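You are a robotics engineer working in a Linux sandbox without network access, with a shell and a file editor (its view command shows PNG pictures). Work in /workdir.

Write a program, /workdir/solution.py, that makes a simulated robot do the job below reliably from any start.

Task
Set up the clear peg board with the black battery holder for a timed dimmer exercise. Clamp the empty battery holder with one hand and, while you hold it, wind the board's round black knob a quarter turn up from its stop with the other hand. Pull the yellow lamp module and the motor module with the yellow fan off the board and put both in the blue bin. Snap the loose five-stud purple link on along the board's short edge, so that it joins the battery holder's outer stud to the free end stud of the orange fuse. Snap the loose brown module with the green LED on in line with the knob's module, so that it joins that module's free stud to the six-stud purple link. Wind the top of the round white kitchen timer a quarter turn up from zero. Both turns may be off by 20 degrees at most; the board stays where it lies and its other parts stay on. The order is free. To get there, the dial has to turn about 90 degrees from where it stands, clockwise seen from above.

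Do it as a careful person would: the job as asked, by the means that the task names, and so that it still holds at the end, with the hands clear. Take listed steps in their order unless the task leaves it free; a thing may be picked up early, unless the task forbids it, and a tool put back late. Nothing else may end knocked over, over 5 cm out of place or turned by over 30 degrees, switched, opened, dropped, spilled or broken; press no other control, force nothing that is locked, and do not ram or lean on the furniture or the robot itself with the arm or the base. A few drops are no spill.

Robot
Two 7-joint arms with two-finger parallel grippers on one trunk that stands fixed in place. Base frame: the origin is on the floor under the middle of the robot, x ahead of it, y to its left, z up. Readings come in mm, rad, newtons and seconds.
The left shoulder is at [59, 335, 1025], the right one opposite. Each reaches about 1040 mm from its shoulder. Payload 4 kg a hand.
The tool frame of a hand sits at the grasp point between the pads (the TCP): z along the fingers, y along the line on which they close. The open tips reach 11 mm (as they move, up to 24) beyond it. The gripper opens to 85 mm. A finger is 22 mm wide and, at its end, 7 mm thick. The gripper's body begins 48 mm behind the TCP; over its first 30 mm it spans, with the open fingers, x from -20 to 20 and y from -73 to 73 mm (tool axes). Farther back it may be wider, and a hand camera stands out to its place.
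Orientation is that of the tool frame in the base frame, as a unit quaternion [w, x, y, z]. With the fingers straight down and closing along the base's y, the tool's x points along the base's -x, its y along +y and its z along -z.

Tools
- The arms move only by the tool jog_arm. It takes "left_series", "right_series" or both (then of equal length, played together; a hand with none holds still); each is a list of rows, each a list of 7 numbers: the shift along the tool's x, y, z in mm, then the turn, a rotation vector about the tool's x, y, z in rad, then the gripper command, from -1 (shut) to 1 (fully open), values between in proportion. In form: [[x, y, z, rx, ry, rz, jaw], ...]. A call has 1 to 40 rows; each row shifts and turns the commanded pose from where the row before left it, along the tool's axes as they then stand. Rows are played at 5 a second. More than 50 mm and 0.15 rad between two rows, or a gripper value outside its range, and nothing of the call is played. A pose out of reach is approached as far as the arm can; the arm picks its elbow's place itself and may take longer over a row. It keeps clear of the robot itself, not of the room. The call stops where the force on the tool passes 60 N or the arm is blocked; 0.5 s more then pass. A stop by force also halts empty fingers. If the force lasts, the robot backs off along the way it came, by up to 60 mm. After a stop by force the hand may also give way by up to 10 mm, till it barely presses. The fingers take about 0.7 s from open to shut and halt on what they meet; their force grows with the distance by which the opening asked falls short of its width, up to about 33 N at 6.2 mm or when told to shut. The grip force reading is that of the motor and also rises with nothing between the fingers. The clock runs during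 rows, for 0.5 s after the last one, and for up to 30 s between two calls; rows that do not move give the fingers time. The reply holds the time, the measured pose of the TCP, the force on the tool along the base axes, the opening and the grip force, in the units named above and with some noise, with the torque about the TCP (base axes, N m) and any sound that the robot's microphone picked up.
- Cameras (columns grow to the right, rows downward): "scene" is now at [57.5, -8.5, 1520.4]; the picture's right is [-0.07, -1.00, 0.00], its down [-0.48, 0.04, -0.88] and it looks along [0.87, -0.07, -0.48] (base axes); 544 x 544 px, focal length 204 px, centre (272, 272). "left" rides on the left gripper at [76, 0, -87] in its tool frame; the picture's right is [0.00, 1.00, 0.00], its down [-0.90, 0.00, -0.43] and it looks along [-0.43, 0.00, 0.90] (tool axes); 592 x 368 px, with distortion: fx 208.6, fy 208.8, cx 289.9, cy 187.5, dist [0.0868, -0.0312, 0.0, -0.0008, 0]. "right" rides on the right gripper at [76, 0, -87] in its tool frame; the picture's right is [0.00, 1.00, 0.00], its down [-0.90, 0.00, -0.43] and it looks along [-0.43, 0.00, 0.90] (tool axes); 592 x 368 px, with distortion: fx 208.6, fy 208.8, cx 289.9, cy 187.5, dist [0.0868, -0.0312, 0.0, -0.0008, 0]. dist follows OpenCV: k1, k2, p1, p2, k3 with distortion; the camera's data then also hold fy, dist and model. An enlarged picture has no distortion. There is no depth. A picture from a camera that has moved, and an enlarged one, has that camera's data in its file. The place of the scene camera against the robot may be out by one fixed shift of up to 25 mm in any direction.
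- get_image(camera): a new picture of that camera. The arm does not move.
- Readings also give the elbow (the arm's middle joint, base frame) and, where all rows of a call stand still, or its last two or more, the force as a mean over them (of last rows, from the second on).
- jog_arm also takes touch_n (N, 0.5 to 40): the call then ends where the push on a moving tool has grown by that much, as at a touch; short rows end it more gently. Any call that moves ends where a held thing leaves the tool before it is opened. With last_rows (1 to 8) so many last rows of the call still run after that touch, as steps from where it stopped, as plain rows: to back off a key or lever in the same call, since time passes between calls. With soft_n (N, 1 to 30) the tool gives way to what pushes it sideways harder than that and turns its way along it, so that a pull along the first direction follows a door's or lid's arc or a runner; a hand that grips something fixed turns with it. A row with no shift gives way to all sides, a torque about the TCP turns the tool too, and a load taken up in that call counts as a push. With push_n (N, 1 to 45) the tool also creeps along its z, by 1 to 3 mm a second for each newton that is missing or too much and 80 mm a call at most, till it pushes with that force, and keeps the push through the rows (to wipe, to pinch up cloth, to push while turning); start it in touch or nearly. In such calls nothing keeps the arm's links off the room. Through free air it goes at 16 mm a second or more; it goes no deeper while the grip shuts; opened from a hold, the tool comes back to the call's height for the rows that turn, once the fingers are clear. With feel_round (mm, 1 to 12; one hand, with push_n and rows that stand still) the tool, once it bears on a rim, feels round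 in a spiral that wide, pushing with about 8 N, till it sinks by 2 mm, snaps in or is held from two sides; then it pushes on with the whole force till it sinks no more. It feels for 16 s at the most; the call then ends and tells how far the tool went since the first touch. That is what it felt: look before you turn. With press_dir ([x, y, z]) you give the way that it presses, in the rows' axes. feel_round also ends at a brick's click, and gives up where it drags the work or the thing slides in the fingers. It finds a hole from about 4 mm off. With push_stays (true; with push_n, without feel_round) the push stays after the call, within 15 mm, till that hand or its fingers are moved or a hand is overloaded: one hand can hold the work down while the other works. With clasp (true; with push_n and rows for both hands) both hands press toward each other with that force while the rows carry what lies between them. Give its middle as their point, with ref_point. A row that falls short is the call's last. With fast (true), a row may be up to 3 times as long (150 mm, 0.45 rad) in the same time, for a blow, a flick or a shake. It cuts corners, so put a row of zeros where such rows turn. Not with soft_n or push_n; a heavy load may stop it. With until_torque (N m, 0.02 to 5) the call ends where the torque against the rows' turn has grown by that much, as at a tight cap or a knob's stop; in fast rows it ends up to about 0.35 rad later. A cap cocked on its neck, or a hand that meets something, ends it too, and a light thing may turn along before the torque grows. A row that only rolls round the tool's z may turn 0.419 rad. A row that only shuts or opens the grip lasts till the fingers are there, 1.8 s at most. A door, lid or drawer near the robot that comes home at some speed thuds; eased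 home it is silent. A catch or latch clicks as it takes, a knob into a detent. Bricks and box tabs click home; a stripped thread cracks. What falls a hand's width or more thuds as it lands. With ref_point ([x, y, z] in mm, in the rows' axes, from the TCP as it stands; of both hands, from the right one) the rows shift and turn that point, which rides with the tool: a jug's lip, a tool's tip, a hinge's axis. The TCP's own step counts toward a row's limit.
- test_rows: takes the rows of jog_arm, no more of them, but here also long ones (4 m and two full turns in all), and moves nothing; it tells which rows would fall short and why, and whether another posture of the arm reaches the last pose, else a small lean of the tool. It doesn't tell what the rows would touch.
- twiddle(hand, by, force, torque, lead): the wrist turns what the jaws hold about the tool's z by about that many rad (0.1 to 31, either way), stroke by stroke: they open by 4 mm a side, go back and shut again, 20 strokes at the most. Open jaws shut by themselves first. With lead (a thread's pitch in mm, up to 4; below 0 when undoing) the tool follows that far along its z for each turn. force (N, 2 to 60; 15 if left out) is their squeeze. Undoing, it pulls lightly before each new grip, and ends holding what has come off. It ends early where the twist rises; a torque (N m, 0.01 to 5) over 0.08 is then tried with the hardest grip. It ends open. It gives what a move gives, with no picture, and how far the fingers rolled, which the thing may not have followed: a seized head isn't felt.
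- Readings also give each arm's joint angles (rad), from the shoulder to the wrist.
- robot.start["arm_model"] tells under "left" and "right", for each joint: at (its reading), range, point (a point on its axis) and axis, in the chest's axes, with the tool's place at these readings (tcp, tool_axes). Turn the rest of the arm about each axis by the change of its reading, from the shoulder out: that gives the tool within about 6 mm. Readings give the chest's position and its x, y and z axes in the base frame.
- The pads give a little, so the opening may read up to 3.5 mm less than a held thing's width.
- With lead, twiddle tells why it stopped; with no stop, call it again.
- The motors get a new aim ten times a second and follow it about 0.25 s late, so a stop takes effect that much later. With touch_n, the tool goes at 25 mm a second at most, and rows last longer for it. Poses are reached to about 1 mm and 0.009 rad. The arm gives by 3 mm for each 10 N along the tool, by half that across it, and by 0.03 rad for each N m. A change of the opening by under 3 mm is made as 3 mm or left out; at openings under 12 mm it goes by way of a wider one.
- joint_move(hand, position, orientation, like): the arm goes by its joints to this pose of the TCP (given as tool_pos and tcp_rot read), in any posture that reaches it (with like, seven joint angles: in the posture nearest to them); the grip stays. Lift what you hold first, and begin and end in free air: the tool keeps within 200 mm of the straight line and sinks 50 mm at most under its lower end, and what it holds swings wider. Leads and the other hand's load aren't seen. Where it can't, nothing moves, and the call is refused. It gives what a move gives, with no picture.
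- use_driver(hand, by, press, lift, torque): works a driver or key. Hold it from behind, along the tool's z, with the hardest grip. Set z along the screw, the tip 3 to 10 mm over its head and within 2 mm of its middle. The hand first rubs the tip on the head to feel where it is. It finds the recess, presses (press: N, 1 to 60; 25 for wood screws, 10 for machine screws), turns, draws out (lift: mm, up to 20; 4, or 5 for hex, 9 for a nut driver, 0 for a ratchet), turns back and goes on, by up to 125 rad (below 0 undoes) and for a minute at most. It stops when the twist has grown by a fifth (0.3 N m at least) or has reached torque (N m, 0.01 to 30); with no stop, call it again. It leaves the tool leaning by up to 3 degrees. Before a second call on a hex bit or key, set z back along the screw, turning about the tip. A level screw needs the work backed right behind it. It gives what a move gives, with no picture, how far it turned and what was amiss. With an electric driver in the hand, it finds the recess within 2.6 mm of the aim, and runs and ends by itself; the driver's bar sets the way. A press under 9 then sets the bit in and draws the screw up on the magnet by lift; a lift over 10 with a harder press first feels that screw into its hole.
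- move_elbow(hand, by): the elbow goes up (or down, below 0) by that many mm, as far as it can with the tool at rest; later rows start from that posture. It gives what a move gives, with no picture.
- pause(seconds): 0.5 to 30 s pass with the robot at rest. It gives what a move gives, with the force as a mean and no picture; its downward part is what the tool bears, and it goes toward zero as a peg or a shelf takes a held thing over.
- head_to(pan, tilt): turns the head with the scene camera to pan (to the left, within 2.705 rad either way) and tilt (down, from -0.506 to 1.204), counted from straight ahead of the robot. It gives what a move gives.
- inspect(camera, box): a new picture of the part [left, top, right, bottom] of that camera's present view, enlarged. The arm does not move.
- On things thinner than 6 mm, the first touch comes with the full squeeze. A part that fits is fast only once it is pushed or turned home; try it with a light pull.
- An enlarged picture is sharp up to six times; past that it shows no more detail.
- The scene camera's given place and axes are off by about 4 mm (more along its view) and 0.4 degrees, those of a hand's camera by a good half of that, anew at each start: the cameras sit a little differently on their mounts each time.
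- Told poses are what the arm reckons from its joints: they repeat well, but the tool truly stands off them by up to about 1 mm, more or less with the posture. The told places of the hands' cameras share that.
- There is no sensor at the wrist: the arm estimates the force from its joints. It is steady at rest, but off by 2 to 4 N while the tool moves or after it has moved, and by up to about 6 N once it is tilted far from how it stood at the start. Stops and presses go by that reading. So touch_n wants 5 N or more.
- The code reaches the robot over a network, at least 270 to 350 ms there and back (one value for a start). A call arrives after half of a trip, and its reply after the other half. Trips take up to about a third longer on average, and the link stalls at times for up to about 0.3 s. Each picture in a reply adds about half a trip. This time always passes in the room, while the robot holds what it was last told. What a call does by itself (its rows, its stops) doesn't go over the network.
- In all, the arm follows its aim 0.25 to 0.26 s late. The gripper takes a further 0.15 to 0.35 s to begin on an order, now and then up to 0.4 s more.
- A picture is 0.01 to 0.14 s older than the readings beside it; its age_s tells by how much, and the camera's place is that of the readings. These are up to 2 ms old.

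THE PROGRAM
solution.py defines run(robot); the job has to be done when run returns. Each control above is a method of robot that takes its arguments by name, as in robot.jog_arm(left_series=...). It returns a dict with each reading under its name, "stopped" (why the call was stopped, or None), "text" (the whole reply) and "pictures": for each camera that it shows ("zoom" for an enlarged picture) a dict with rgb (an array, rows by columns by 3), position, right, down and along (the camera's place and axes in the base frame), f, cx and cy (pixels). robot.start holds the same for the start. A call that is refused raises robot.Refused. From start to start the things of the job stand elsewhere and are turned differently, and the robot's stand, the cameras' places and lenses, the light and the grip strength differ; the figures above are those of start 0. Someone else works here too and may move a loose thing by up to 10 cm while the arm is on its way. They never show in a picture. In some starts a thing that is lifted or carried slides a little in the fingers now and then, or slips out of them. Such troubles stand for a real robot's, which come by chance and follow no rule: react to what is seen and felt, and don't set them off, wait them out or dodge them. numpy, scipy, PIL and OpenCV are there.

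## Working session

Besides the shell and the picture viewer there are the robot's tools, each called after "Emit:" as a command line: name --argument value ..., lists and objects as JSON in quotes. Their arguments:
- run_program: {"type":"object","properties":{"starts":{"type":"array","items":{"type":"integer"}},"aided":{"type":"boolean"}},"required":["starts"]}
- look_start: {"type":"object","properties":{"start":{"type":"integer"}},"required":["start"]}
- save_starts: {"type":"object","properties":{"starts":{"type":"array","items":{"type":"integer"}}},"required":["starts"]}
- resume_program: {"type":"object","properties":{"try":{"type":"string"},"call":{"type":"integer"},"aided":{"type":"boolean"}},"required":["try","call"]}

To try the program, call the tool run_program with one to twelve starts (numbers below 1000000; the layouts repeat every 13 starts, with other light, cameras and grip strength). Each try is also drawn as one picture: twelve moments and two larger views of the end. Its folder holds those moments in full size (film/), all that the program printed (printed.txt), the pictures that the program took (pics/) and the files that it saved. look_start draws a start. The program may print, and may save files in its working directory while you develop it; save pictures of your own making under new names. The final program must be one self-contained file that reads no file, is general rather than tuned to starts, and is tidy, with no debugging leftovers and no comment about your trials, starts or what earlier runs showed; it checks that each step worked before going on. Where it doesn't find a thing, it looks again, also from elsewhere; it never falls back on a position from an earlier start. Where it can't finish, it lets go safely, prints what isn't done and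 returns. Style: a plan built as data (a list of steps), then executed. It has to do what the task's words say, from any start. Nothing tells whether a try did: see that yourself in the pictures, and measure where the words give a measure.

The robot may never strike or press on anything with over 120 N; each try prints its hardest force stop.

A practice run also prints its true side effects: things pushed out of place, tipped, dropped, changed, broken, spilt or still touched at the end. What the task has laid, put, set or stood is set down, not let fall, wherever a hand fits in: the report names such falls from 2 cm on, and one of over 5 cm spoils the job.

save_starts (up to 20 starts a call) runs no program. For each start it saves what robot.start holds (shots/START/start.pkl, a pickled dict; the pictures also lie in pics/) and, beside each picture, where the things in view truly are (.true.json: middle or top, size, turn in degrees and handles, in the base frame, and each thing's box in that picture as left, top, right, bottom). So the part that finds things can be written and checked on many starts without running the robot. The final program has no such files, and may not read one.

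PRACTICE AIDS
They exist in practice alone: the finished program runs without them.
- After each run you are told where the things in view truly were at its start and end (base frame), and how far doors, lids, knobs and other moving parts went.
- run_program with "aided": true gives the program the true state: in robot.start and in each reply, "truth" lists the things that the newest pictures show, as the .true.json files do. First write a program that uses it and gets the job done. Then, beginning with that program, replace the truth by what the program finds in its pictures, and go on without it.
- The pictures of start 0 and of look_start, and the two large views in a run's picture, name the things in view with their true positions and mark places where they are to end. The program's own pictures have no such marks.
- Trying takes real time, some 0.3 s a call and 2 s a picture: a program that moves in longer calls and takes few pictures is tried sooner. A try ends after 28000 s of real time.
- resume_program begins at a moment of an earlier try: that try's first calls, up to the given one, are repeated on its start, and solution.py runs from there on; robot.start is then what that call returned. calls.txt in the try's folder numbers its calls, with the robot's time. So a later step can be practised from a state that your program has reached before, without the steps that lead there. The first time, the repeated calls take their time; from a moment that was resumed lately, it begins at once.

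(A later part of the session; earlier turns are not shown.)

Emit:
run_program --starts '[11]' --aided true

```text
start 11: the program ran to its end; ended at 544 s after 264 calls; force stops 0; side effects: none; picture: runs/022_start11/film.png
truly, at the start (base frame, mm): battery holder middle [590.0, 168.0, 915.0], turned -90.0 degrees; dimmer knob middle [485.0, 28.0, 924.0], turned to 0.0 degrees (shut 0.0, open 270.0); lamp module middle [541.0, 84.0, 928.0], turned -90.0 degrees; spares bin middle [766.0, 292.0, 962.0], turned 6.0 degrees; fan motor middle [541.0, -28.0, 929.0], turned -90.0 degrees; practice board middle [541.0, 70.0, 904.0], turned -90.0 degrees; dial middle [764.0, -139.0, 948.0], turned to 0.0 degrees (shut 0.0, open 355.0); medium link middle [457.0, 112.0, 917.0], turned -90.0 degrees; fuse module middle [457.0, 168.0, 910.0], turned -90.0 degrees; lamp switch module middle [485.0, 84.0, 910.0], turned -90.0 degrees; green led module middle [441.0, -150.0, 906.0], turned 0.0 degrees; fan middle [541.0, -28.0, 950.0], turned to -0.0 degrees (shut 0.0, open 360.0); medium link middle [457.0, 0.0, 917.0], turned -90.0 degrees; fan key middle [485.0, -28.0, 920.0], slid to -0.0 (shut 0.0, open 3.0); dimmer module middle [485.0, 28.0, 911.0], turned -90.0 degrees; push key module middle [485.0, -28.0, 911.0], turned -90.0 degrees
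truly, at the end (base frame, mm): battery holder middle [589.0, 169.0, 915.0], turned -89.0 degrees; dimmer knob middle [484.0, 29.0, 924.0], turned to 88.9 degrees (shut 0.0, open 270.0); lamp module middle [765.0, 298.0, 920.0], turned 93.0 degrees; spares bin middle [766.0, 292.0, 962.0], turned 6.0 degrees; fan motor middle [777.0, 238.0, 921.0], turned 91.0 degrees; practice board middle [540.0, 70.0, 904.0], turned -90.0 degrees; dial middle [765.0, -139.0, 948.0], turned to 92.4 degrees (shut 0.0, open 355.0); battery middle [491.0, -392.0, 911.0], turned -4.0 degrees; battery middle [507.0, -354.0, 911.0], turned 2.0 degrees; magnifying glass middle [448.0, 680.0, 909.0], turned -80.0 degrees; battery tray middle [499.0, -335.0, 910.0], turned 0.0 degrees; battery middle [506.0, -316.0, 911.0], turned 2.0 degrees; microfibre cloth middle [504.0, -616.0, 903.0], its own corners [[333.0, -452.0, 903.0], [342.0, -776.0, 904.0], [665.0, -773.0, 903.0], [656.0, -450.0, 905.0]], 100% lying open; battery middle [497.0, -278.0, 911.0], turned 0.0 degrees; fuse module middle [456.0, 169.0, 910.0], turned -90.0 degrees; five-stud link middle [512.0, 196.0, 917.0], turned 90.0 degrees
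truly, parts that move: dimmer knob turns from 0 (shut) to 270 (open) degrees: 0 at the start, 0 to 88.9 on the way, 88.9 at the end; dial turns from 0 (shut) to 355 (open) degrees: 0 at the start, 0 to 93.7 on the way, 92.4 at the end; fan turns from 0 (shut) to 360 (open) degrees: -0 at the start, -0.1 to 41.2 on the way, 41.2 at the end; fan key slides from 0 (shut) to 3 (open) mm: -0 at the start, -0 to -0 on the way, -0 at the end; lamp switch slides from 0 (shut) to 6 (open) mm: 0 at the start, 0 to 0 on the way, 0 at the end; front bay spring slides from 0 (shut) to 3 (open) mm: -0 at the start, -0 to -0 on the way, -0 at the end; left side bench drawer slides from 0 (shut) to 415 (open) mm: 0 at the start, 0 to 0 on the way, 0 at the end; back bay spring slides from 0 (shut) to 3 (open) mm: -0 at the start, -0 to -0 on the way, -0 at the end
216 clamp the holder and wind the knob: the knob does not stand at a quarter turn
250 clamp the holder and wind the knob: the knob does not stand at a quarter turn
286 clamp the holder and wind the knob: the knob does not stand at a quarter turn
369 snap on the five-stud link: the five-stud link does not lie on its studs
373 snap on the five-stud link: the five-stud link does not lie on its studs
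377 snap on the five-stud link: the five-stud link does not lie on its studs
544 All steps are done.
```

```bash
cd /workdir; cut -c1-200 runs/022_start11/log.txt | sed -n '1,400p' | grep -v "^ *[0-9]* *[0-9.]*   jog . n=[0-9]*  p" | head -150
```

```text
  0   0.0 == find the things
 10  13.7 SURVEY {'peg board': array([530. ,  55.5, 900. , -90. ]), 'blue bin': array([761.5, 285.5, 900. , 366.5]), 'red bin': array([ 844.5, -477. ,  900. ,  267.5]), 'kitchen timer': array([ 750.5,
 10  13.7 == calibrate the left hand
 18  42.5   jog l n=10 {'touch_n': 5.0} p=[568.5  27.5 938.7] F=[-0.3 -0.4 -1. ] w=0.0 q7=-0.42 stopped in row 10 (left hand): the force on the tool changed by as much as was asked; the commanded pose
 19  43.9 == calibrate the right hand
 28  72.7   jog r n=10 {'touch_n': 5.0} p=[568.9  28.9 938.5] F=[0.2 1.2 0.7] w=0.0 q7=-0.57 stopped in row 9 (right hand): the force on the tool changed by as much as was asked; the commanded pose no
 29  74.1 == calibrate the head camera
 37  79.5 SURVEY {'blue bin': array([771. , 296.5, 899.5, 366.2]), 'red bin': array([ 849.5, -464. ,  899.5,  266. ]), 'kitchen timer': array([ 758. , -142.5,  899.5,    0. ]), 'five-stud link': array
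 37  79.5 == put the lamp module in the blue bin
 39  89.6 MEASURE l blue bin ok [767.  294.  899.7 365.8] truth ([766.0, 292.0, 962.0], 6.0, 0, None)
 42  98.7 MEASURE l peg board ok [541.2  69.3 899.7 -90.2] truth ([541.0, 70.0, 904.0], -90.0, 0, None)
 44 103.7   jog l n=11 {'touch_n': 8.0} p=[504.1  83.6 938.4] F=[-1.2 -0.3 -1.1] w=31.8 q7=2.09  
 50 117.0 MEASURE l blue bin ok [767.  293.5 899.7 365.8] truth ([766.0, 292.0, 962.0], 6.0, 0, None)
 51 124.1   jog l n=29 {'touch_n': 5.0} p=[775.3 298.1 970.5] F=[ 0.1 -0.6 -0.4] w=22.6 q7=0.07  
 55 131.6 MEASURE l blue bin ok [767.  293.5 899.7 365.8] truth ([766.0, 292.0, 962.0], 6.0, 0, None)
 55 131.6 == put the fan module in the blue bin
 57 133.5 MEASURE l blue bin ok [767.  294.  899.7 365.8] truth ([766.0, 292.0, 962.0], 6.0, 0, None)
 60 142.5 MEASURE l peg board ok [541.1  69.8 899.7 -90.1] truth ([541.0, 70.0, 904.0], -90.0, 0, None)
 62 148.0   jog l n=11 {'touch_n': 8.0} p=[503.7 -27.7 938.9] F=[-2.  -0.3 -1.7] w=31.1 q7=1.97  
 67 160.3 MEASURE l blue bin ok [766.5 293.  899.7 366.2] truth ([766.0, 292.0, 962.0], 6.0, 0, None)
 68 167.6   jog l n=30 {'touch_n': 5.0} p=[805.7 238.6 971.8] F=[-0.9 -0.3 -2.8] w=22.6 q7=-0.02  
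 72 175.2 MEASURE l blue bin ok [767.5 294.  899.7 365.5] truth ([766.0, 292.0, 962.0], 6.0, 0, None)
 72 175.2 == clamp the holder and wind the knob
 76 189.8 MEASURE r peg board ok [540.4  71.1 899.5 -89.9] truth ([541.0, 71.0, 904.0], -90.0, 0, None)
 78 192.4 KNOB_TURN (0.0, 0.0)
 80 197.7 MEASURE l peg board ok [539.9  71.2 899.7 -90.2] truth ([541.0, 71.0, 904.0], -90.0, 0, None)
 82 202.6   jog l n=10 {'touch_n': 8.0} p=[600.7 169.1 935.4] F=[-0.2 -0.1 -1.2] w=68.5 q7=-0.04  
 83 205.4   jog r n=10 {'touch_n': 8.0} p=[484.   29.  945.5] F=[0.  0.4 0.2] w=25.9 q7=2.87  
 85 210.6   twi r n=0 {'by': 1.5707963267948966} p=[484.2  28.9 945.4] F=[-1.8  0.7  0.2] w=17.0 q7=2.84 it has come off its thread and is still held ['heard: pop, pop']
 89 215.7 MEASURE r peg board ok [540.3  71.6 899.5 -89.9] truth ([540.0, 71.0, 904.0], -90.0, 0, None)
 90 215.7 KNOB_TURN (0.0, 0.9)
 90 215.7 PRINT clamp the holder and wind the knob: the knob does not stand at a quarter turn
 93 224.6 MEASURE r peg board ok [540.5  71.5 899.5 -89.9] truth ([540.0, 71.0, 904.0], -90.0, 0, None)
 95 227.0 KNOB_TURN (0.0, 0.9)
 97 231.7 MEASURE l peg board ok [540.2  71.4 899.7 -90.2] truth ([540.0, 71.0, 904.0], -90.0, 0, None)
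 99 236.8   jog l n=10 {'touch_n': 8.0} p=[599.1 169.7 936.2] F=[-1.4  0.3 -3.2] w=68.8 q7=-0.05  
100 239.5   jog r n=10 {'touch_n': 8.0} p=[484.5  28.7 945.6] F=[-2.5 -0.7 -0.3] w=25.9 q7=2.86  
102 245.0   twi r n=0 {'by': 1.5707963267948966} p=[484.1  29.1 946.1] F=[-0.2  0.  -0.4] w=17.0 q7=2.69 it has come off its thread and is still held ['heard: snap, pop']
106 250.4 MEASURE r peg board ok [540.6  71.4 899.5 -90.2] truth ([540.0, 71.0, 904.0], -90.0, 0, None)
107 250.4 KNOB_TURN (10.0, 10.1)
107 250.4 PRINT clamp the holder and wind the knob: the knob does not stand at a quarter turn
110 259.3 MEASURE r peg board ok [540.5  71.2 899.5 -90.1] truth ([540.0, 71.0, 904.0], -90.0, 0, None)
112 261.7 KNOB_TURN (10.0, 10.1)
114 266.4 MEASURE l peg board ok [539.7  71.3 899.7 -90.3] truth ([540.0, 71.0, 904.0], -90.0, 0, None)
116 271.2   jog l n=10 {'touch_n': 8.0} p=[598.8 169.6 935.7] F=[-3.2  0.9 -1.6] w=68.8 q7=-0.05  
117 274.0   jog r n=10 {'touch_n': 8.0} p=[484.6  29.2 945.2] F=[ 0.1  0.9 -0.3] w=25.9 q7=2.86  
119 280.6   twi r n=0 {'by': 1.3962634015954636} p=[484.   29.  945.5] F=[ 0.5  0.2 -0.4] w=17.0 q7=2.21 it has come off its thread and is still held 
123 286.0 MEASURE r peg board ok [540.1  71.8 899.5 -90.1] truth ([540.0, 72.0, 904.0], -90.0, 0, None)
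124 286.0 KNOB_TURN (44.0, 49.4)
124 286.0 PRINT clamp the holder and wind the knob: the knob does not stand at a quarter turn
127 294.6 MEASURE r peg board ok [540.1  72.  899.5 -90.2] truth ([540.0, 72.0, 904.0], -90.0, 0, None)
129 297.0 KNOB_TURN (42.0, 49.4)
131 301.7 MEASURE l peg board ok [540.   71.6 899.7 -90.4] truth ([540.0, 72.0, 904.0], -90.0, 0, None)
133 306.7   jog l n=10 {'touch_n': 8.0} p=[599.3 169.6 936.2] F=[-2.2 -0.3 -0.9] w=68.8 q7=-0.05  
134 309.5   jog r n=10 {'touch_n': 8.0} p=[484.1  30.5 945.2] F=[-1.6  0.4  0.4] w=25.9 q7=2.85  
136 317.4   twi r n=0 {'by': 0.8377580409572782} p=[483.5  30.3 946.2] F=[-0.8 -0.2 -1.7] w=25.9 q7=2.03  
140 322.9 MEASURE r peg board ok [540.   72.4 899.5 -90.1] truth ([541.0, 72.0, 904.0], -90.0, 0, None)
141 322.9 KNOB_TURN (92.0, 88.9)
141 322.9 == snap on the five-stud link
141 322.9 OFF_SEAT 136.7
145 337.6 MEASURE l five-stud link ok [571.3 280.1 899.7  -0.2] truth ([571.0, 280.0, 905.0], 0.0, 0, None)
147 342.1   jog l n=10 {'touch_n': 8.0} p=[571.8 280.  925.4] F=[-0.4  1.5 -1.4] w=25.2 q7=1.55  
152 351.1 MEASURE l peg board FAILED [540.   72.4 899.5 -90.1] truth ([541.0, 72.0, 904.0], -90.0, 0, None)
154 354.3 MEASURE l peg board ok [540.6  71.9 899.7 -90.3] truth ([541.0, 72.0, 904.0], -90.0, 0, None)
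156 357.3 MEASURE l peg board ok [540.   71.4 899.7 -90.2] truth ([541.0, 72.0, 904.0], -90.0, 0, None)
158 362.8   jog l n=11 {'touch_n': 5.0} p=[513.2 197.5 940.1] F=[-1.5  0.1 -0.5] w=13.3 q7=-0.04 stopped in row 11 (left hand): the force on the tool changed by as much as was asked; the commanded pos
162 367.4 MEASURE l five-stud link ok [512.9 197.8 913.7 -90.8] truth ([513.0, 198.0, 918.0], 89.0, 0, None)
164 369.0 MEASURE l peg board FAILED [540.   71.4 899.7 -90.2] truth ([540.0, 72.0, 904.0], -90.0, 0, None)
164 369.0 PRINT snap on the five-stud link: the five-stud link does not lie on its studs
164 369.0 OFF_SEAT 0.9
166 371.4 MEASURE l five-stud link ok [512.8 197.9 913.8 -90.8] truth ([513.0, 198.0, 918.0], 89.0, 0, None)
168 373.0 MEASURE l peg board FAILED [540.   71.4 899.7 -90.2] truth ([540.0, 72.0, 904.0], -90.0, 0, None)
168 373.0 PRINT snap on the five-stud link: the five-stud link does not lie on its studs
168 373.0 OFF_SEAT 0.9
170 375.4 MEASURE l five-stud link ok [512.8 198.  913.6 -90.8] truth ([513.0, 198.0, 918.0], 89.0, 0, None)
172 377.4 MEASURE l peg board FAILED [540.   71.4 899.7 -90.2] truth ([540.0, 72.0, 904.0], -90.0, 0, None)
172 377.4 PRINT snap on the five-stud link: the five-stud link does not lie on its studs
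172 377.4 OFF_SEAT 1.0
174 380.1 MEASURE l five-stud link ok [512.8 197.8 913.8 -90.8] truth ([513.0, 198.0, 918.0], 89.0, 0, None)
176 381.6 MEASURE l peg board ok [540.2  71.6 899.7 -90.4] truth ([540.0, 72.0, 904.0], -90.0, 0, None)
176 381.6 OFF_SEAT 0.5
178 387.7   jog l n=12 {'touch_n': 5.0} p=[513.2 197.  947.4] F=[ 0.3  0.1 -0.4] w=0.0 q7=-0.04 stopped in row 12 (left hand): the force on the tool changed by as much as was asked; the commanded pose
179 389.9   jog l n=7 {'push_n': 12} p=[513.7 196.9 946.6] F=[-0.9  0.6 12.2] w=0.0 q7=-0.04  
180 392.1   jog l n=7 {'push_n': 16} p=[513.6 197.  945.1] F=[-2.2  0.9 16. ] w=0.0 q7=-0.04  ['heard: snap']
181 393.9 == snap on the LED module
181 393.9 OFF_SEAT 219.4
183 398.7 MEASURE l LED module ok [ 440.9 -150.3  899.7   -0.2] truth ([441.0, -150.0, 906.0], 0.0, 0, None)
185 403.0   jog l n=10 {'touch_n': 8.0} p=[ 440.8 -150.7  924.9] F=[ 0.3  0.6 -1.5] w=34.8 q7=0.71  
190 411.7 MEASURE l peg board ok [540.8  71.8 899.7 -90.5] truth ([541.0, 72.0, 904.0], -90.0, 0, None)
192 417.2   jog l n=11 {'touch_n': 5.0} p=[540.8  28.1 938.5] F=[-1.2 -0.3 -0.6] w=22.6 q7=-0.33 stopped in row 11 (left hand): the force on the tool changed by as much as was asked; the commanded pos
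196 422.0 MEASURE l LED module ok [539.8  28.5 913.8 -90.7] truth ([540.0, 29.0, 920.0], 90.0, 0, None)
198 423.5 MEASURE l peg board ok [540.4  70.9 899.7 -90.8] truth ([540.0, 71.0, 904.0], -90.0, 0, None)
198 423.5 OFF_SEAT 0.4
200 429.9   jog l n=12 {'touch_n': 5.0} p=[540.2  29.  944.7] F=[-0.9  1.3 -0.3] w=0.0 q7=-0.35 stopped in row 12 (left hand): the force on the tool changed by as much as was asked; the commanded pose
201 432.1   jog l n=7 {'push_n': 12} p=[540.3  29.1 944.3] F=[-2.   2.6 12.1] w=0.0 q7=-0.35  
202 434.3   jog l n=7 {'push_n': 16} p=[540.2  28.2 943.1] F=[-3.3  3.1 14.7] w=0.0 q7=-0.35  ['heard: snap']
203 436.1 == check the board
205 438.1 MEASURE l peg board FAILED [540.4  70.9 899.7 -90.8] truth ([540.0, 70.0, 904.0], -90.0, 0, None)
212 443.5 SURVEY {'peg board': array([536. ,  64.5, 899.5, -91.5])}
214 452.4 MEASURE l peg board FAILED [536.   64.5 899.5 -91.5] truth ([540.0, 70.0, 904.0], -90.0, 0, None)
221 457.6 SURVEY {'peg board': array([536. ,  64.5, 899.5, -91.5])}
223 465.6 MEASURE l peg board ok [539.9  70.4 899.7 -90.6] truth ([540.0, 70.0, 904.0], -90.0, 0, None)
223 465.6 == wind the timer
226 477.1 MEASURE r kitchen timer ok [ 763.5 -138.5  899.5    0. ] truth ([764.0, -139.0, 948.0], None, None, 0.0)
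229 482.1   jog r n=10 {'touch_n': 8.0} p=[ 763.9 -138.2  962.1] F=[-0.8 -0.4 -0.8] w=80.7 q7=0.34  
231 486.6   jog r n=7 {'push_n': 12} p=[ 763.6 -138.3  963.3] F=[-2.6 -0.3 12.5] w=62.2 q7=0.34  
232 490.0   jog r n=13 {'push_n': 12} p=[ 764.1 -138.2  963.4] F=[-2.2  0.5 12.4] w=62.2 q7=-0.28  
236 495.3 MEASURE r kitchen timer ok [ 764.5 -138.   899.5    0. ] truth ([764.0, -138.0, 948.0], None, None, 31.6)
237 495.3 DIAL_SHIFT (32.0, 31.6)
239 498.4 MEASURE r kitchen timer ok [ 764.  -138.   899.5    0. ] truth ([764.0, -138.0, 948.0], None, None, 31.3)
242 503.2   jog r n=10 {'touch_n': 8.0} p=[ 764.1 -138.4  962.8] F=[-0.9  0.2  0.2] w=79.9 q7=0.34  
244 507.7   jog r n=7 {'push_n': 12} p=[ 763.9 -138.3  963.2] F=[-0.6 -0.2 11.3] w=62.2 q7=0.34  
245 511.1   jog r n=13 {'push_n': 12} p=[ 763.8 -138.1  963.3] F=[-1.7 -1.  11.6] w=62.2 q7=-0.27  
249 516.6 MEASURE r kitchen timer ok [ 764.  -138.   899.5    0. ] truth ([765.0, -139.0, 948.0], None, None, 63.1)
250 516.6 DIAL_SHIFT (31.5, 63.0)
252 519.8 MEASURE r kitchen timer ok [ 764.5 -138.   899.5    0. ] truth ([765.0, -139.0, 948.0], None, None, 62.8)
255 524.8   jog r n=10 {'touch_n': 8.0} p=[ 764.5 -138.5  961.8] F=[ 0.5 -0.3  0.5] w=79.9 q7=0.33  
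257 529.2   jog r n=7 {'push_n': 12} p=[ 764.4 -138.5  962.4] F=[-0.4 -1.1 12.4] w=61.4 q7=0.34  
258 532.6   jog r n=13 {'push_n': 12} p=[ 764.4 -138.5  962.4] F=[-4.1  0.2 12.4] w=61.4 q7=-0.26  
262 538.0 MEASURE r kitchen timer ok [ 765.5 -138.   899.5    0. ] truth ([765.0, -139.0, 948.0], None, None, 93.0)
263 538.0 DIAL_SHIFT (31.0, 92.9)
263 538.0 == take the hands clear
264 544.2 PRINT All steps are done.
```

View /workdir/runs/022_start11/film.png

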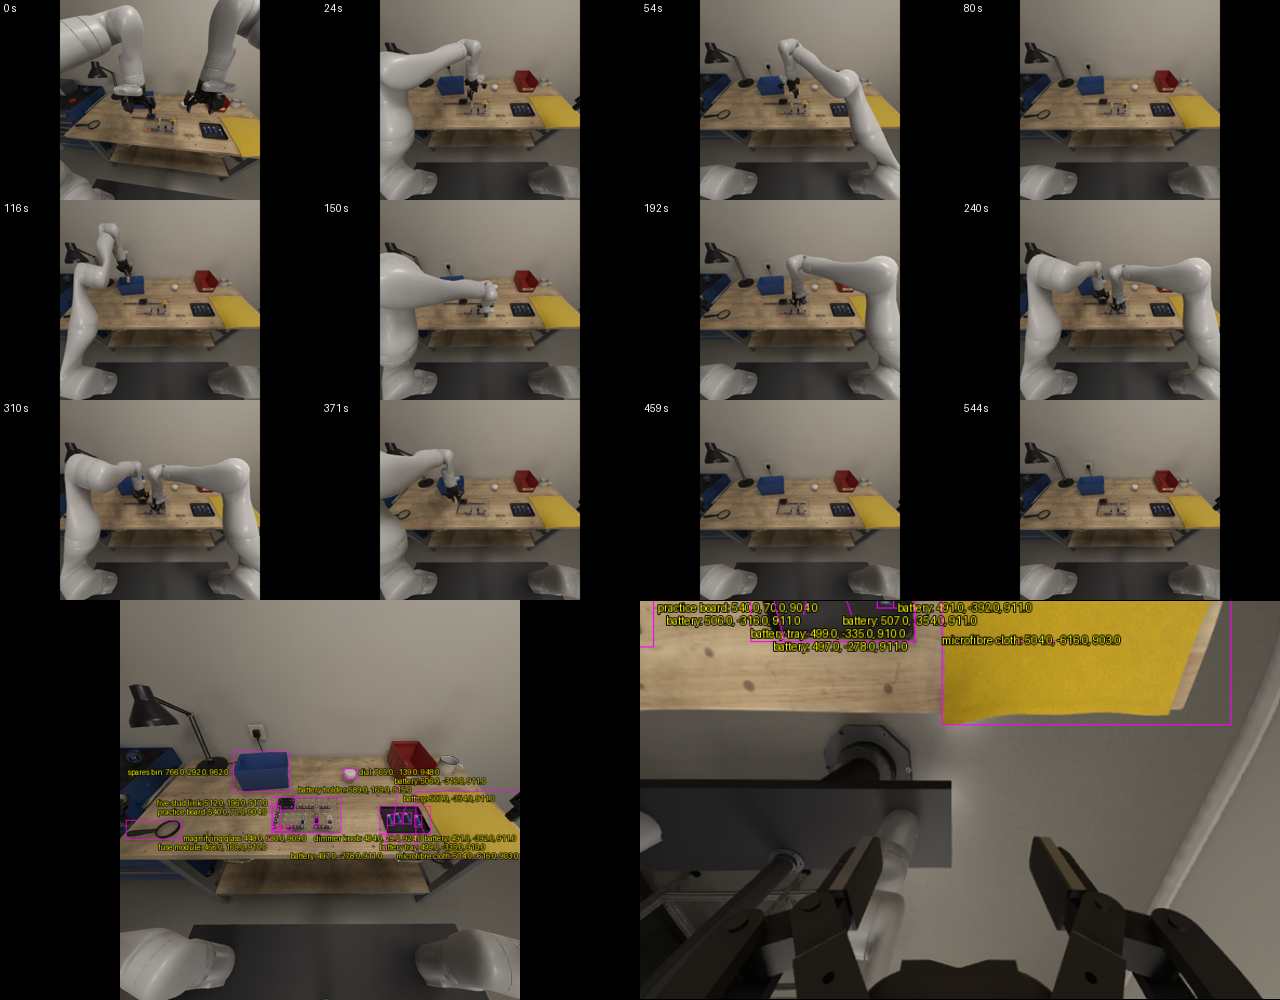

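```bash
cd /workdir/dev && cat mk.sh && cat a_head.py b_arm.py
```

```text
#!/bin/sh
cd /workdir/dev; cat a_head.py b_arm.py c_vision.py d_bench.py e_job.py "$@" > ../solution.py; python3 -m pyflakes ../solution.py 2>/dev/null; python3 -c "import ast;ast.parse(open('../solution.py').read())"; wc -l ../solution.py
"""Sets up the peg board for a timed dimmer exercise.

The job is the list PLAN at the end of this file. The head camera finds the things, a hand
camera measures each again just before it is touched, and every step checks its own result.
Lengths are in mm and angles in degrees unless a comment says otherwise.
"""
import itertools
import math
from collections import namedtuple
from contextlib import contextmanager

import cv2
import numpy as np
from scipy.optimize import differential_evolution, least_squares
from scipy.spatial.distance import cdist
from scipy.spatial.transform import Rotation


class Trouble(Exception):
    """A step cannot go on as it was begun."""


# ---------------------------------------------------------------- geometry

UP = np.array([0.0, 0.0, 1.0])
DOWNWARD = np.diag([1.0, -1.0, -1.0])


def wrap(angle):
    return (angle + 180.0) % 360.0 - 180.0


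def turn(axis, angle):
    return Rotation.from_euler(axis, angle, degrees=True).as_matrix()


def bearing(vector):
    return math.degrees(math.atan2(vector[1], vector[0]))


def attitude(heading, pitch=0.0):
    """Tool axes: camera side toward `heading`, fingers leaning that way by `pitch`."""
    return turn("z", heading) @ DOWNWARD @ turn("y", pitch)


def lean_and_heading(axes):
    """Split tool axes into a lean (a rotation vector) and the heading under it."""
    normal = np.cross(-UP, axes[:, 2])
    size = np.linalg.norm(normal)
    lean = normal * math.atan2(size, -axes[2, 2]) / max(size, 1e-9)
    return lean, bearing((Rotation.from_rotvec(-lean).as_matrix() @ axes)[:, 0])


class Pose(namedtuple("Pose", "at axes")):
    """A frame: its origin, and its axes as columns."""

    def point(self, local):
        return self.at + np.asarray(local, float) @ self.axes.T

    def local(self, point):
        return (np.asarray(point, float) - self.at) @ self.axes

    def times(self, other):
        return Pose(self.point(other.at), self.axes @ other.axes)

    def inverse(self):
        return Pose(self.local(np.zeros(3)), self.axes.T)

    def raised(self, height):
        return Pose(self.at + UP * height, self.axes)

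    def backed(self, distance):
        return Pose(self.at - self.axes[:, 2] * distance, self.axes)


class Place(namedtuple("Place", "x y z yaw")):
    """Where a thing stands: the middle of its underside and its turn."""

    @property
    def pose(self):
        return Pose(np.array(self[:3], float), turn("z", self.yaw))

    def point(self, local):
        return self.pose.point(local)

    def local(self, point):
        return self.pose.local(point)

    def child(self, x, y, z, yaw=0.0):
        return Place(*self.point([x, y, z]), wrap(self.yaw + yaw))

    def distance(self, other):
        return math.hypot(self.x - other.x, self.y - other.y)


def between(start, end, step, swing=None):
    """Poses after `start` up to `end`, turning about the vertical by `swing`."""
    lean0, heading0 = lean_and_heading(start.axes)
    lean1, heading1 = lean_and_heading(end.axes)
    if swing is None:
        swing = wrap(heading1 - heading0)
    angle = math.radians(abs(swing)) + np.linalg.norm(lean1 - lean0)
    count = max(1, math.ceil(max(np.linalg.norm(end.at - start.at) / step, angle / 0.13)))
    return [Pose(start.at + t * (end.at - start.at),
                 Rotation.from_rotvec(lean0 + t * (lean1 - lean0)).as_matrix() @ attitude(heading0 + t * swing))
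            for t in np.arange(1, count + 1) / count]


def block(x0, x1, y0, y1, z0, z1, step=math.inf):
    """Points along the edges of a box; its corners alone if no step is given."""
    lines = [np.linspace(low, high, max(2, math.ceil((high - low) / step) + 1))
             for low, high in ((x0, x1), (y0, y1), (z0, z1))]
    points = np.array(list(itertools.product(*lines)))
    return points[((points == [x0, y0, z0]) | (points == [x1, y1, z1])).sum(axis=1) >= 2]


def rings(circles, count):
    """Points on circles about the z axis, each given as radius and height."""
    angles = np.arange(count) * 2 * math.pi / count
    return np.array([(radius * math.cos(a), radius * math.sin(a), z) for radius, z in circles for a in angles])


def gap(points, obstacles):
    """The least distance from the points to any of the boxes, each given with its place."""
    least = math.inf
    for place, box in obstacles:
        local = place.local(points)
        outside = np.maximum(np.maximum(box.min(axis=0) - local, local - box.max(axis=0)), 0.0)
        least = min(least, np.linalg.norm(outside, axis=-1).min())
    return least


# ---------------------------------------------------------------- the things of the job

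# A pattern is a thing seen from above: patches of (colour, weight, x0, x1, y0, y1) at one height.
# It must score `least`; with `partly` one of its colours may be hidden.
Pattern = namedtuple("Pattern", "height turns partly least patches")
Thing = namedtuple("Thing", "name pattern shape")
Part = namedtuple("Part", "name pattern shape width length studs seat")


def flanks(colour, weight, x0, x1, y0, y1):
    """A patch and its opposite across the thing's middle."""
    return [(colour, weight, x0, x1, y0, y1), (colour, weight, -x1, -x0, -y1, -y0)]


def stud_row(*along):
    return np.array([(0.0, y, PLATE) for y in along])


WORK_AREA = Place(680.0, 0.0, 900.0, 0.0)     # where the search begins; the height is measured
WORK_HALF = (390.0, 660.0)
PLATE, STUD_TOP, STUD_RADIUS = 7.0, 10.0, 4.3   # of every snap part, from its underside
UPPER_LEVEL = 12.2                              # underside of a part that is snapped onto others

BOARD = Thing("peg board", Pattern(14.0, 360, True, 0.3, [
    ("purple", 0.7, 0, 84, 22, 34), ("purple", 0.2, -48, -28, 22, 34), ("purple", 0.6, -72, -12, -90, -78),
    ("purple", 0.6, 40, 100, -90, -78), ("orange", 0.7, -134, -80, -93, -75), ("black", 0.4, -134, -62, 20, 78)]),
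    [block(-140, 140, -98, 98, 0, 7), block(-137, -59, 17, 81, 0, 26), block(-137, 110, -95, -17, 0, 24),
     block(-49, 105, 21, 35, 0, 15), block(33, 51, -65, -47, 0, 31)])
BOARD_STUDS = np.array([(x, 28, 12.0) for x in (-126, -70, -42, 14, 42, 70)] + [(-126, -84, 12.0), (42, -28, 12.0)]
                       + [(x, -84, 19.4) for x in (-70, -42, -14, 42, 70, 98)])
BOARD_LINKS = [block(-54, 110, 17, 39, -99, 99), block(-82, -2, -95, -73, -99, 99), block(30, 110, -95, -73, -99, 99)]
PROBE_STUD = (42.0, 28.0, 15.0)
HOLDER, HOLDER_WIDTH = (-98.0, 60.0, 17.0), 59.0
KNOB, KNOB_TOP = (42.0, -56.0, 22.7), 31.0

MODULE = block(-11, 11, -39, 39, 0, PLATE, 26)
LAMP = Part("lamp module", None, [MODULE, block(-7, 7, -7, 7, 0, 33)], 22.6, 78.0, stud_row(-28, 28), (-14, 0))
FAN = Part("fan module", None, [MODULE, rings([(30, 40)], 12)], 22.6, 78.0, stud_row(-28, 28), (98, 0))
LINK = Part("five-stud link", Pattern(PLATE, 180, True, 0.3, [
    ("purple", 1.0, -5, 5, -62, 62), *flanks("purple", -0.4, -5, 5, 66, 84), *flanks("purple", -0.4, 12, 20, -62, 62)]),
    [block(-6.5, 6.5, -63, 63, 0, PLATE, 21)], 13.3, 126.0, stud_row(-56, -28, 0, 28, 56), (-126, -28))
LED = Part("LED module", Pattern(PLATE, 180, False, 0.3, [
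    ("brown", 1.4, -9, 9, -36, 36), *flanks("brown", -0.5, 14, 22, -36, 36), ("green", 40, -9, 9, -24, 24)]),
    [MODULE], 22.6, 78.0, stud_row(-28, 28), (42, 0))

BIN_SHAPE = [block(-74, -68, -117, 115, 0, 125), block(68, 74, -117, 115, 0, 125),
             block(-74, 74, 103, 115, 0, 125), block(-74, 74, -117, 115, 0, 65)]
BIN_FLOOR, BIN_RIM = 4.0, 125.0
BLUE_BIN, RED_BIN = (Thing(colour + " bin", Pattern(60.0, 1, False, 0.4, [
    (colour, 1.0, -80, 80, -60, 60), ("wood", 0.6, -150, 0, 150, 200), ("wood", 0.6, -150, 0, -200, -150)]),
    BIN_SHAPE) for colour in ("blue", "red"))

DIAL_RADIUS, DIAL_GRIP = 31.0, 43.5
DIAL_SHAPE = [rings([(DIAL_RADIUS, 35.5), (DIAL_RADIUS, 52), (29.5, 57), (26, 60), (22, 61)], 48)]
TIMER = Thing("kitchen timer", Pattern(58.0, 1, False, 0.4, [
    ("white", 1.0, -20, 20, -20, 20), *flanks("white", -0.4, -20, 20, 38, 50), ("white", -0.4, 36, 48, -20, 20),
    *flanks("wood", 0.5, -40, 40, 38, 50)]), [block(-29, 29, -29, 29, 0, 61)])


def room_in_bin(local):
    """The least distance to the bin's walls for sets of points in its frame; below 0 in a wall."""
    x, y, z = np.moveaxis(local, -1, 0)
    inside = np.minimum(np.minimum(67 - abs(x), 103 - y), np.maximum(y + 108, z - 65))
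    return np.maximum(np.maximum(z - BIN_RIM, -118 - y), inside).min(axis=-1)


# ---------------------------------------------------------------- arms

UPPER_ARM, FOREARM, HAND = 420.7, 314.3, 309.5
STRETCH = 728.0                                   # farthest use of shoulder to wrist
ELBOW_LIMIT, WRIST_LIMIT, ROLL_LIMIT = 2.45, 1.99, 2.9   # rad, with a reserve
ELBOW_OUT = 0.2                                   # rad, the elbow's usual lean
GUARD, TOUCH = 8.0, 5.0                           # N: an obstacle, a touch that is meant

Load = namedtuple("Load", "part hold taken")      # hold: the part's pose in the tool frame


def fingertip(opening):
    """How far the fingers reach beyond the grasp point."""
    return float(np.interp(opening, [0, 35, 62, 85], [24.0, 23.3, 19.0, 11.0]))


def hand_points(opening):
    """Points on the outside of a hand, in its tool frame."""
    inner, tip = opening / 2, fingertip(opening)
    knuckle = np.linspace([17, inner + 33, -22], [17, 67 + 0.1 * opening, -74], 6)
    finger = np.vstack([block(-11, 11, inner, inner + 9, tip - 8, tip, 12),
                        block(-11, 11, inner, inner + 13, -18, tip - 14, 14), knuckle, knuckle * [-1, 1, 1]])
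    return np.vstack([finger, finger * [1, -1, 1], block(-20, 20, -42, 42, -105, -48, 21),
                      block(-55, -40, -16, 16, -121, -85, 16), block(66, 98, -13, 13, -117, -86, 32),
                      block(38, 76, -45, 45, -165, -143, 45), rings([(38, z) for z in range(-105, -250, -14)], 12)])


class Arm:
    """One arm: its reach, its commanded pose and its moves."""

    def __init__(self, robot, name):
        self.robot, self.name = robot, name
        self.side = 1 if name == "left" else -1
        self.shoulder = np.array(robot.start["chest position"]) + [60.0, 330.0 * self.side, 0.0]
        self.home = Pose(self.shoulder + [240.0, 140.0 * self.side, 155.0], attitude(0.0))
        self.reading = robot.start
        self.pose = self.measured
        self.opening = 85.0
        self.level = WORK_AREA.z                  # the bench's height as this arm reckons it
        self.load = None
        self.sounds = []

    @property
    def measured(self):
        w, x, y, z = self.reading[self.name + "_tcp_rot"]
        return Pose(np.array(self.reading[self.name + "_tool_pos"], float), Rotation.from_quat([x, y, z, w]).as_matrix())

    @property
    def width(self):
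        return self.reading[self.name + "_width"]

    def body(self):
        """Points on the hand and on what it holds, in the tool frame."""
        if not self.load:
            return hand_points(self.opening)
        return np.vstack([hand_points(self.load.part.width), self.load.hold.point(np.vstack(self.load.part.shape))])

    def outward(self, point):
        return bearing(np.asarray(point)[:3] - self.shoulder)

    def leaned(self, axes, point, angle):
        """The axes leaned so that the fingers point away from the shoulder."""
        heading = self.outward(point)
        return turn("z", heading) @ turn("y", -angle) @ turn("z", -heading) @ axes

    def elbow_and_wrist(self, pose):
        wrist = pose.backed(HAND).at
        span = np.linalg.norm(wrist - self.shoulder)
        if not 250.0 < span <= STRETCH:
            return None
        along = (wrist - self.shoulder) / span
        foot = (UPPER_ARM ** 2 - FOREARM ** 2 + span ** 2) / (2 * span)
        up = UP - along * along[2]
        up /= np.linalg.norm(up)
        out = math.cos(ELBOW_OUT) * up + math.sin(ELBOW_OUT) * self.side * np.cross(up, along)
        return self.shoulder + foot * along + math.sqrt(UPPER_ARM ** 2 - foot ** 2) * out, wrist

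    def bends(self, pose):
        """The angles (rad) of elbow, wrist and roll for a pose; None beyond the stretch."""
        joints = self.elbow_and_wrist(pose)
        if joints is None:
            return None
        elbow, wrist = joints
        upper, fore = (elbow - self.shoulder) / UPPER_ARM, (wrist - elbow) / FOREARM
        x, y, z = fore @ pose.axes
        return math.acos(min(upper @ fore, 1.0)), math.acos(np.clip(z, -1.0, 1.0)), -math.atan2(y, x)

    def reaches(self, *poses):
        """Whether the arm can go through these poses with no joint at its end."""
        bends = [self.bends(pose) for pose in poses]
        if None in bends:
            return False
        bends = np.unwrap(bends, axis=0)
        return bool(np.all(np.abs(bends) <= [ELBOW_LIMIT, WRIST_LIMIT, ROLL_LIMIT]))

    def spheres(self, pose):
        """The arm from its elbow on as centres and radii."""
        elbow, wrist = self.elbow_and_wrist(pose)
        limb = np.vstack([np.linspace(elbow, wrist, 10), np.linspace(wrist, pose.backed(240).at, 3)])
        hand = pose.point(self.body())
        return np.vstack([limb, hand]), np.repeat([52.0, 0.0], [len(limb), len(hand)])

    def drawn_in(self, pose):
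        """The pose, moved level toward the shoulder as far as the reach demands."""
        toward = -turn("z", self.outward(pose.at))[:, 0]
        for distance in np.arange(0.0, 400.0, 4.0):
            trial = Pose(pose.at + toward * distance, pose.axes)
            bends = self.bends(trial)
            if bends is not None and bends[1] < WRIST_LIMIT:
                return trial
        return pose

    def route(self, goal, height):
        """Poses to the goal by way of `height`, turning the way that the wrist allows."""
        out, over = (self.drawn_in(pose.raised(max(0.0, height - pose.at[2]))) for pose in (self.pose, goal))
        swing = wrap(lean_and_heading(goal.axes)[1] - lean_and_heading(self.pose.axes)[1])
        routes = []
        for way in (swing, swing - math.copysign(360.0, swing)):
            poses = between(self.pose, out, 30.0) + between(out, over, 35.0, way) + between(over, goal, 30.0)
            poses = [self.drawn_in(pose) for pose in poses[:-1]] + [goal]
            rolls = np.unwrap([bends[2] for bends in map(self.bends, [self.pose] + poses) if bends])
            routes.append((abs(rolls[-1]) + 0.001 * abs(way), poses))
        return min(routes, key=lambda route: route[0])[1]

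    def note(self, reply):
        self.reading = reply
        for line in reply["text"].splitlines():
            if line.startswith("heard"):
                self.sounds += [sound for sound in ("pop", "snap", "thud") if sound in line]
        return reply["stopped"]

    def rows(self, poses):
        jaw = float(np.clip(self.opening / 42.5 - 1.0, -1.0, 1.0))
        rows = []
        for last, pose in zip([self.pose] + poses, poses):
            shift = last.local(pose.at)
            spin = Rotation.from_matrix(last.axes.T @ pose.axes).as_rotvec()
            count = max(1, math.ceil(max(np.linalg.norm(shift) / 48.0, np.linalg.norm(spin) / 0.145)))
            for part in range(count):
                back = Rotation.from_rotvec(-spin * part / count)
                rows.append([*map(float, back.apply(shift / count)), *map(float, spin / count), jaw])
        return rows

    def jog(self, rows, **options):
        return self.note(self.robot.jog_arm(**{self.name + "_series": rows}, **options))

    def follow(self, poses, **options):
        """Go through the poses. True if a touch that was asked for ended the move."""
        while poses:
            batch = poses[:30]
            stopped = self.jog(self.rows(batch), **options)
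            short = "out of reach" in self.reading["text"]
            self.pose = self.measured if stopped or short else batch[-1]
            if self.load and self.width < self.load.part.width - 5:
                part, self.load = self.load.part, None
                raise Trouble("the %s slipped out of the fingers" % part.name)
            if stopped and "as much as was asked" in stopped:
                return True
            if stopped and "left the tool" in stopped:
                nearest = np.argmin([np.linalg.norm(pose.at - self.pose.at) for pose in batch])
                poses = poses[min(nearest + 1, len(poses) - 1):]
            elif stopped:
                raise Trouble("the %s arm stopped: %s" % (self.name, stopped))
            elif np.linalg.norm(self.pose.at - batch[-1].at) > 4:
                raise Trouble("the %s arm fell short" % self.name)
            else:
                poses = poses[30:]
        return False

    def line(self, pose, step=20.0, **options):
        return self.follow(between(self.pose, pose, step), **options)

    def grip(self, opening):
        self.opening = opening
        self.follow([self.pose] * 2)

    def push(self, force, rows=None, **options):
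        """Push along the fingers, standing still unless rows are given."""
        stopped = self.jog(rows or self.rows([self.pose] * 7), push_n=force, **options)
        self.pose = self.measured
        if stopped:
            raise Trouble("the %s arm stopped: %s" % (self.name, stopped))

    @contextmanager
    def visit(self, pose, opening, touch=False):
        """Go in to a pose, feeling for obstacles, and always come out again the same way.

        With `touch` the move may end early on something; the block is told whether it did.
        """
        outside = self.pose
        try:
            touched = self.line(pose, 5.0, touch_n=TOUCH if touch else GUARD)
            if touched and not touch:
                raise Trouble("the %s hand met something on its way in" % self.name)
            yield touched
        finally:
            if not self.load and self.opening != opening:
                self.grip(opening)
            self.line(outside, 12.0)
            self.pose = self.measured
```

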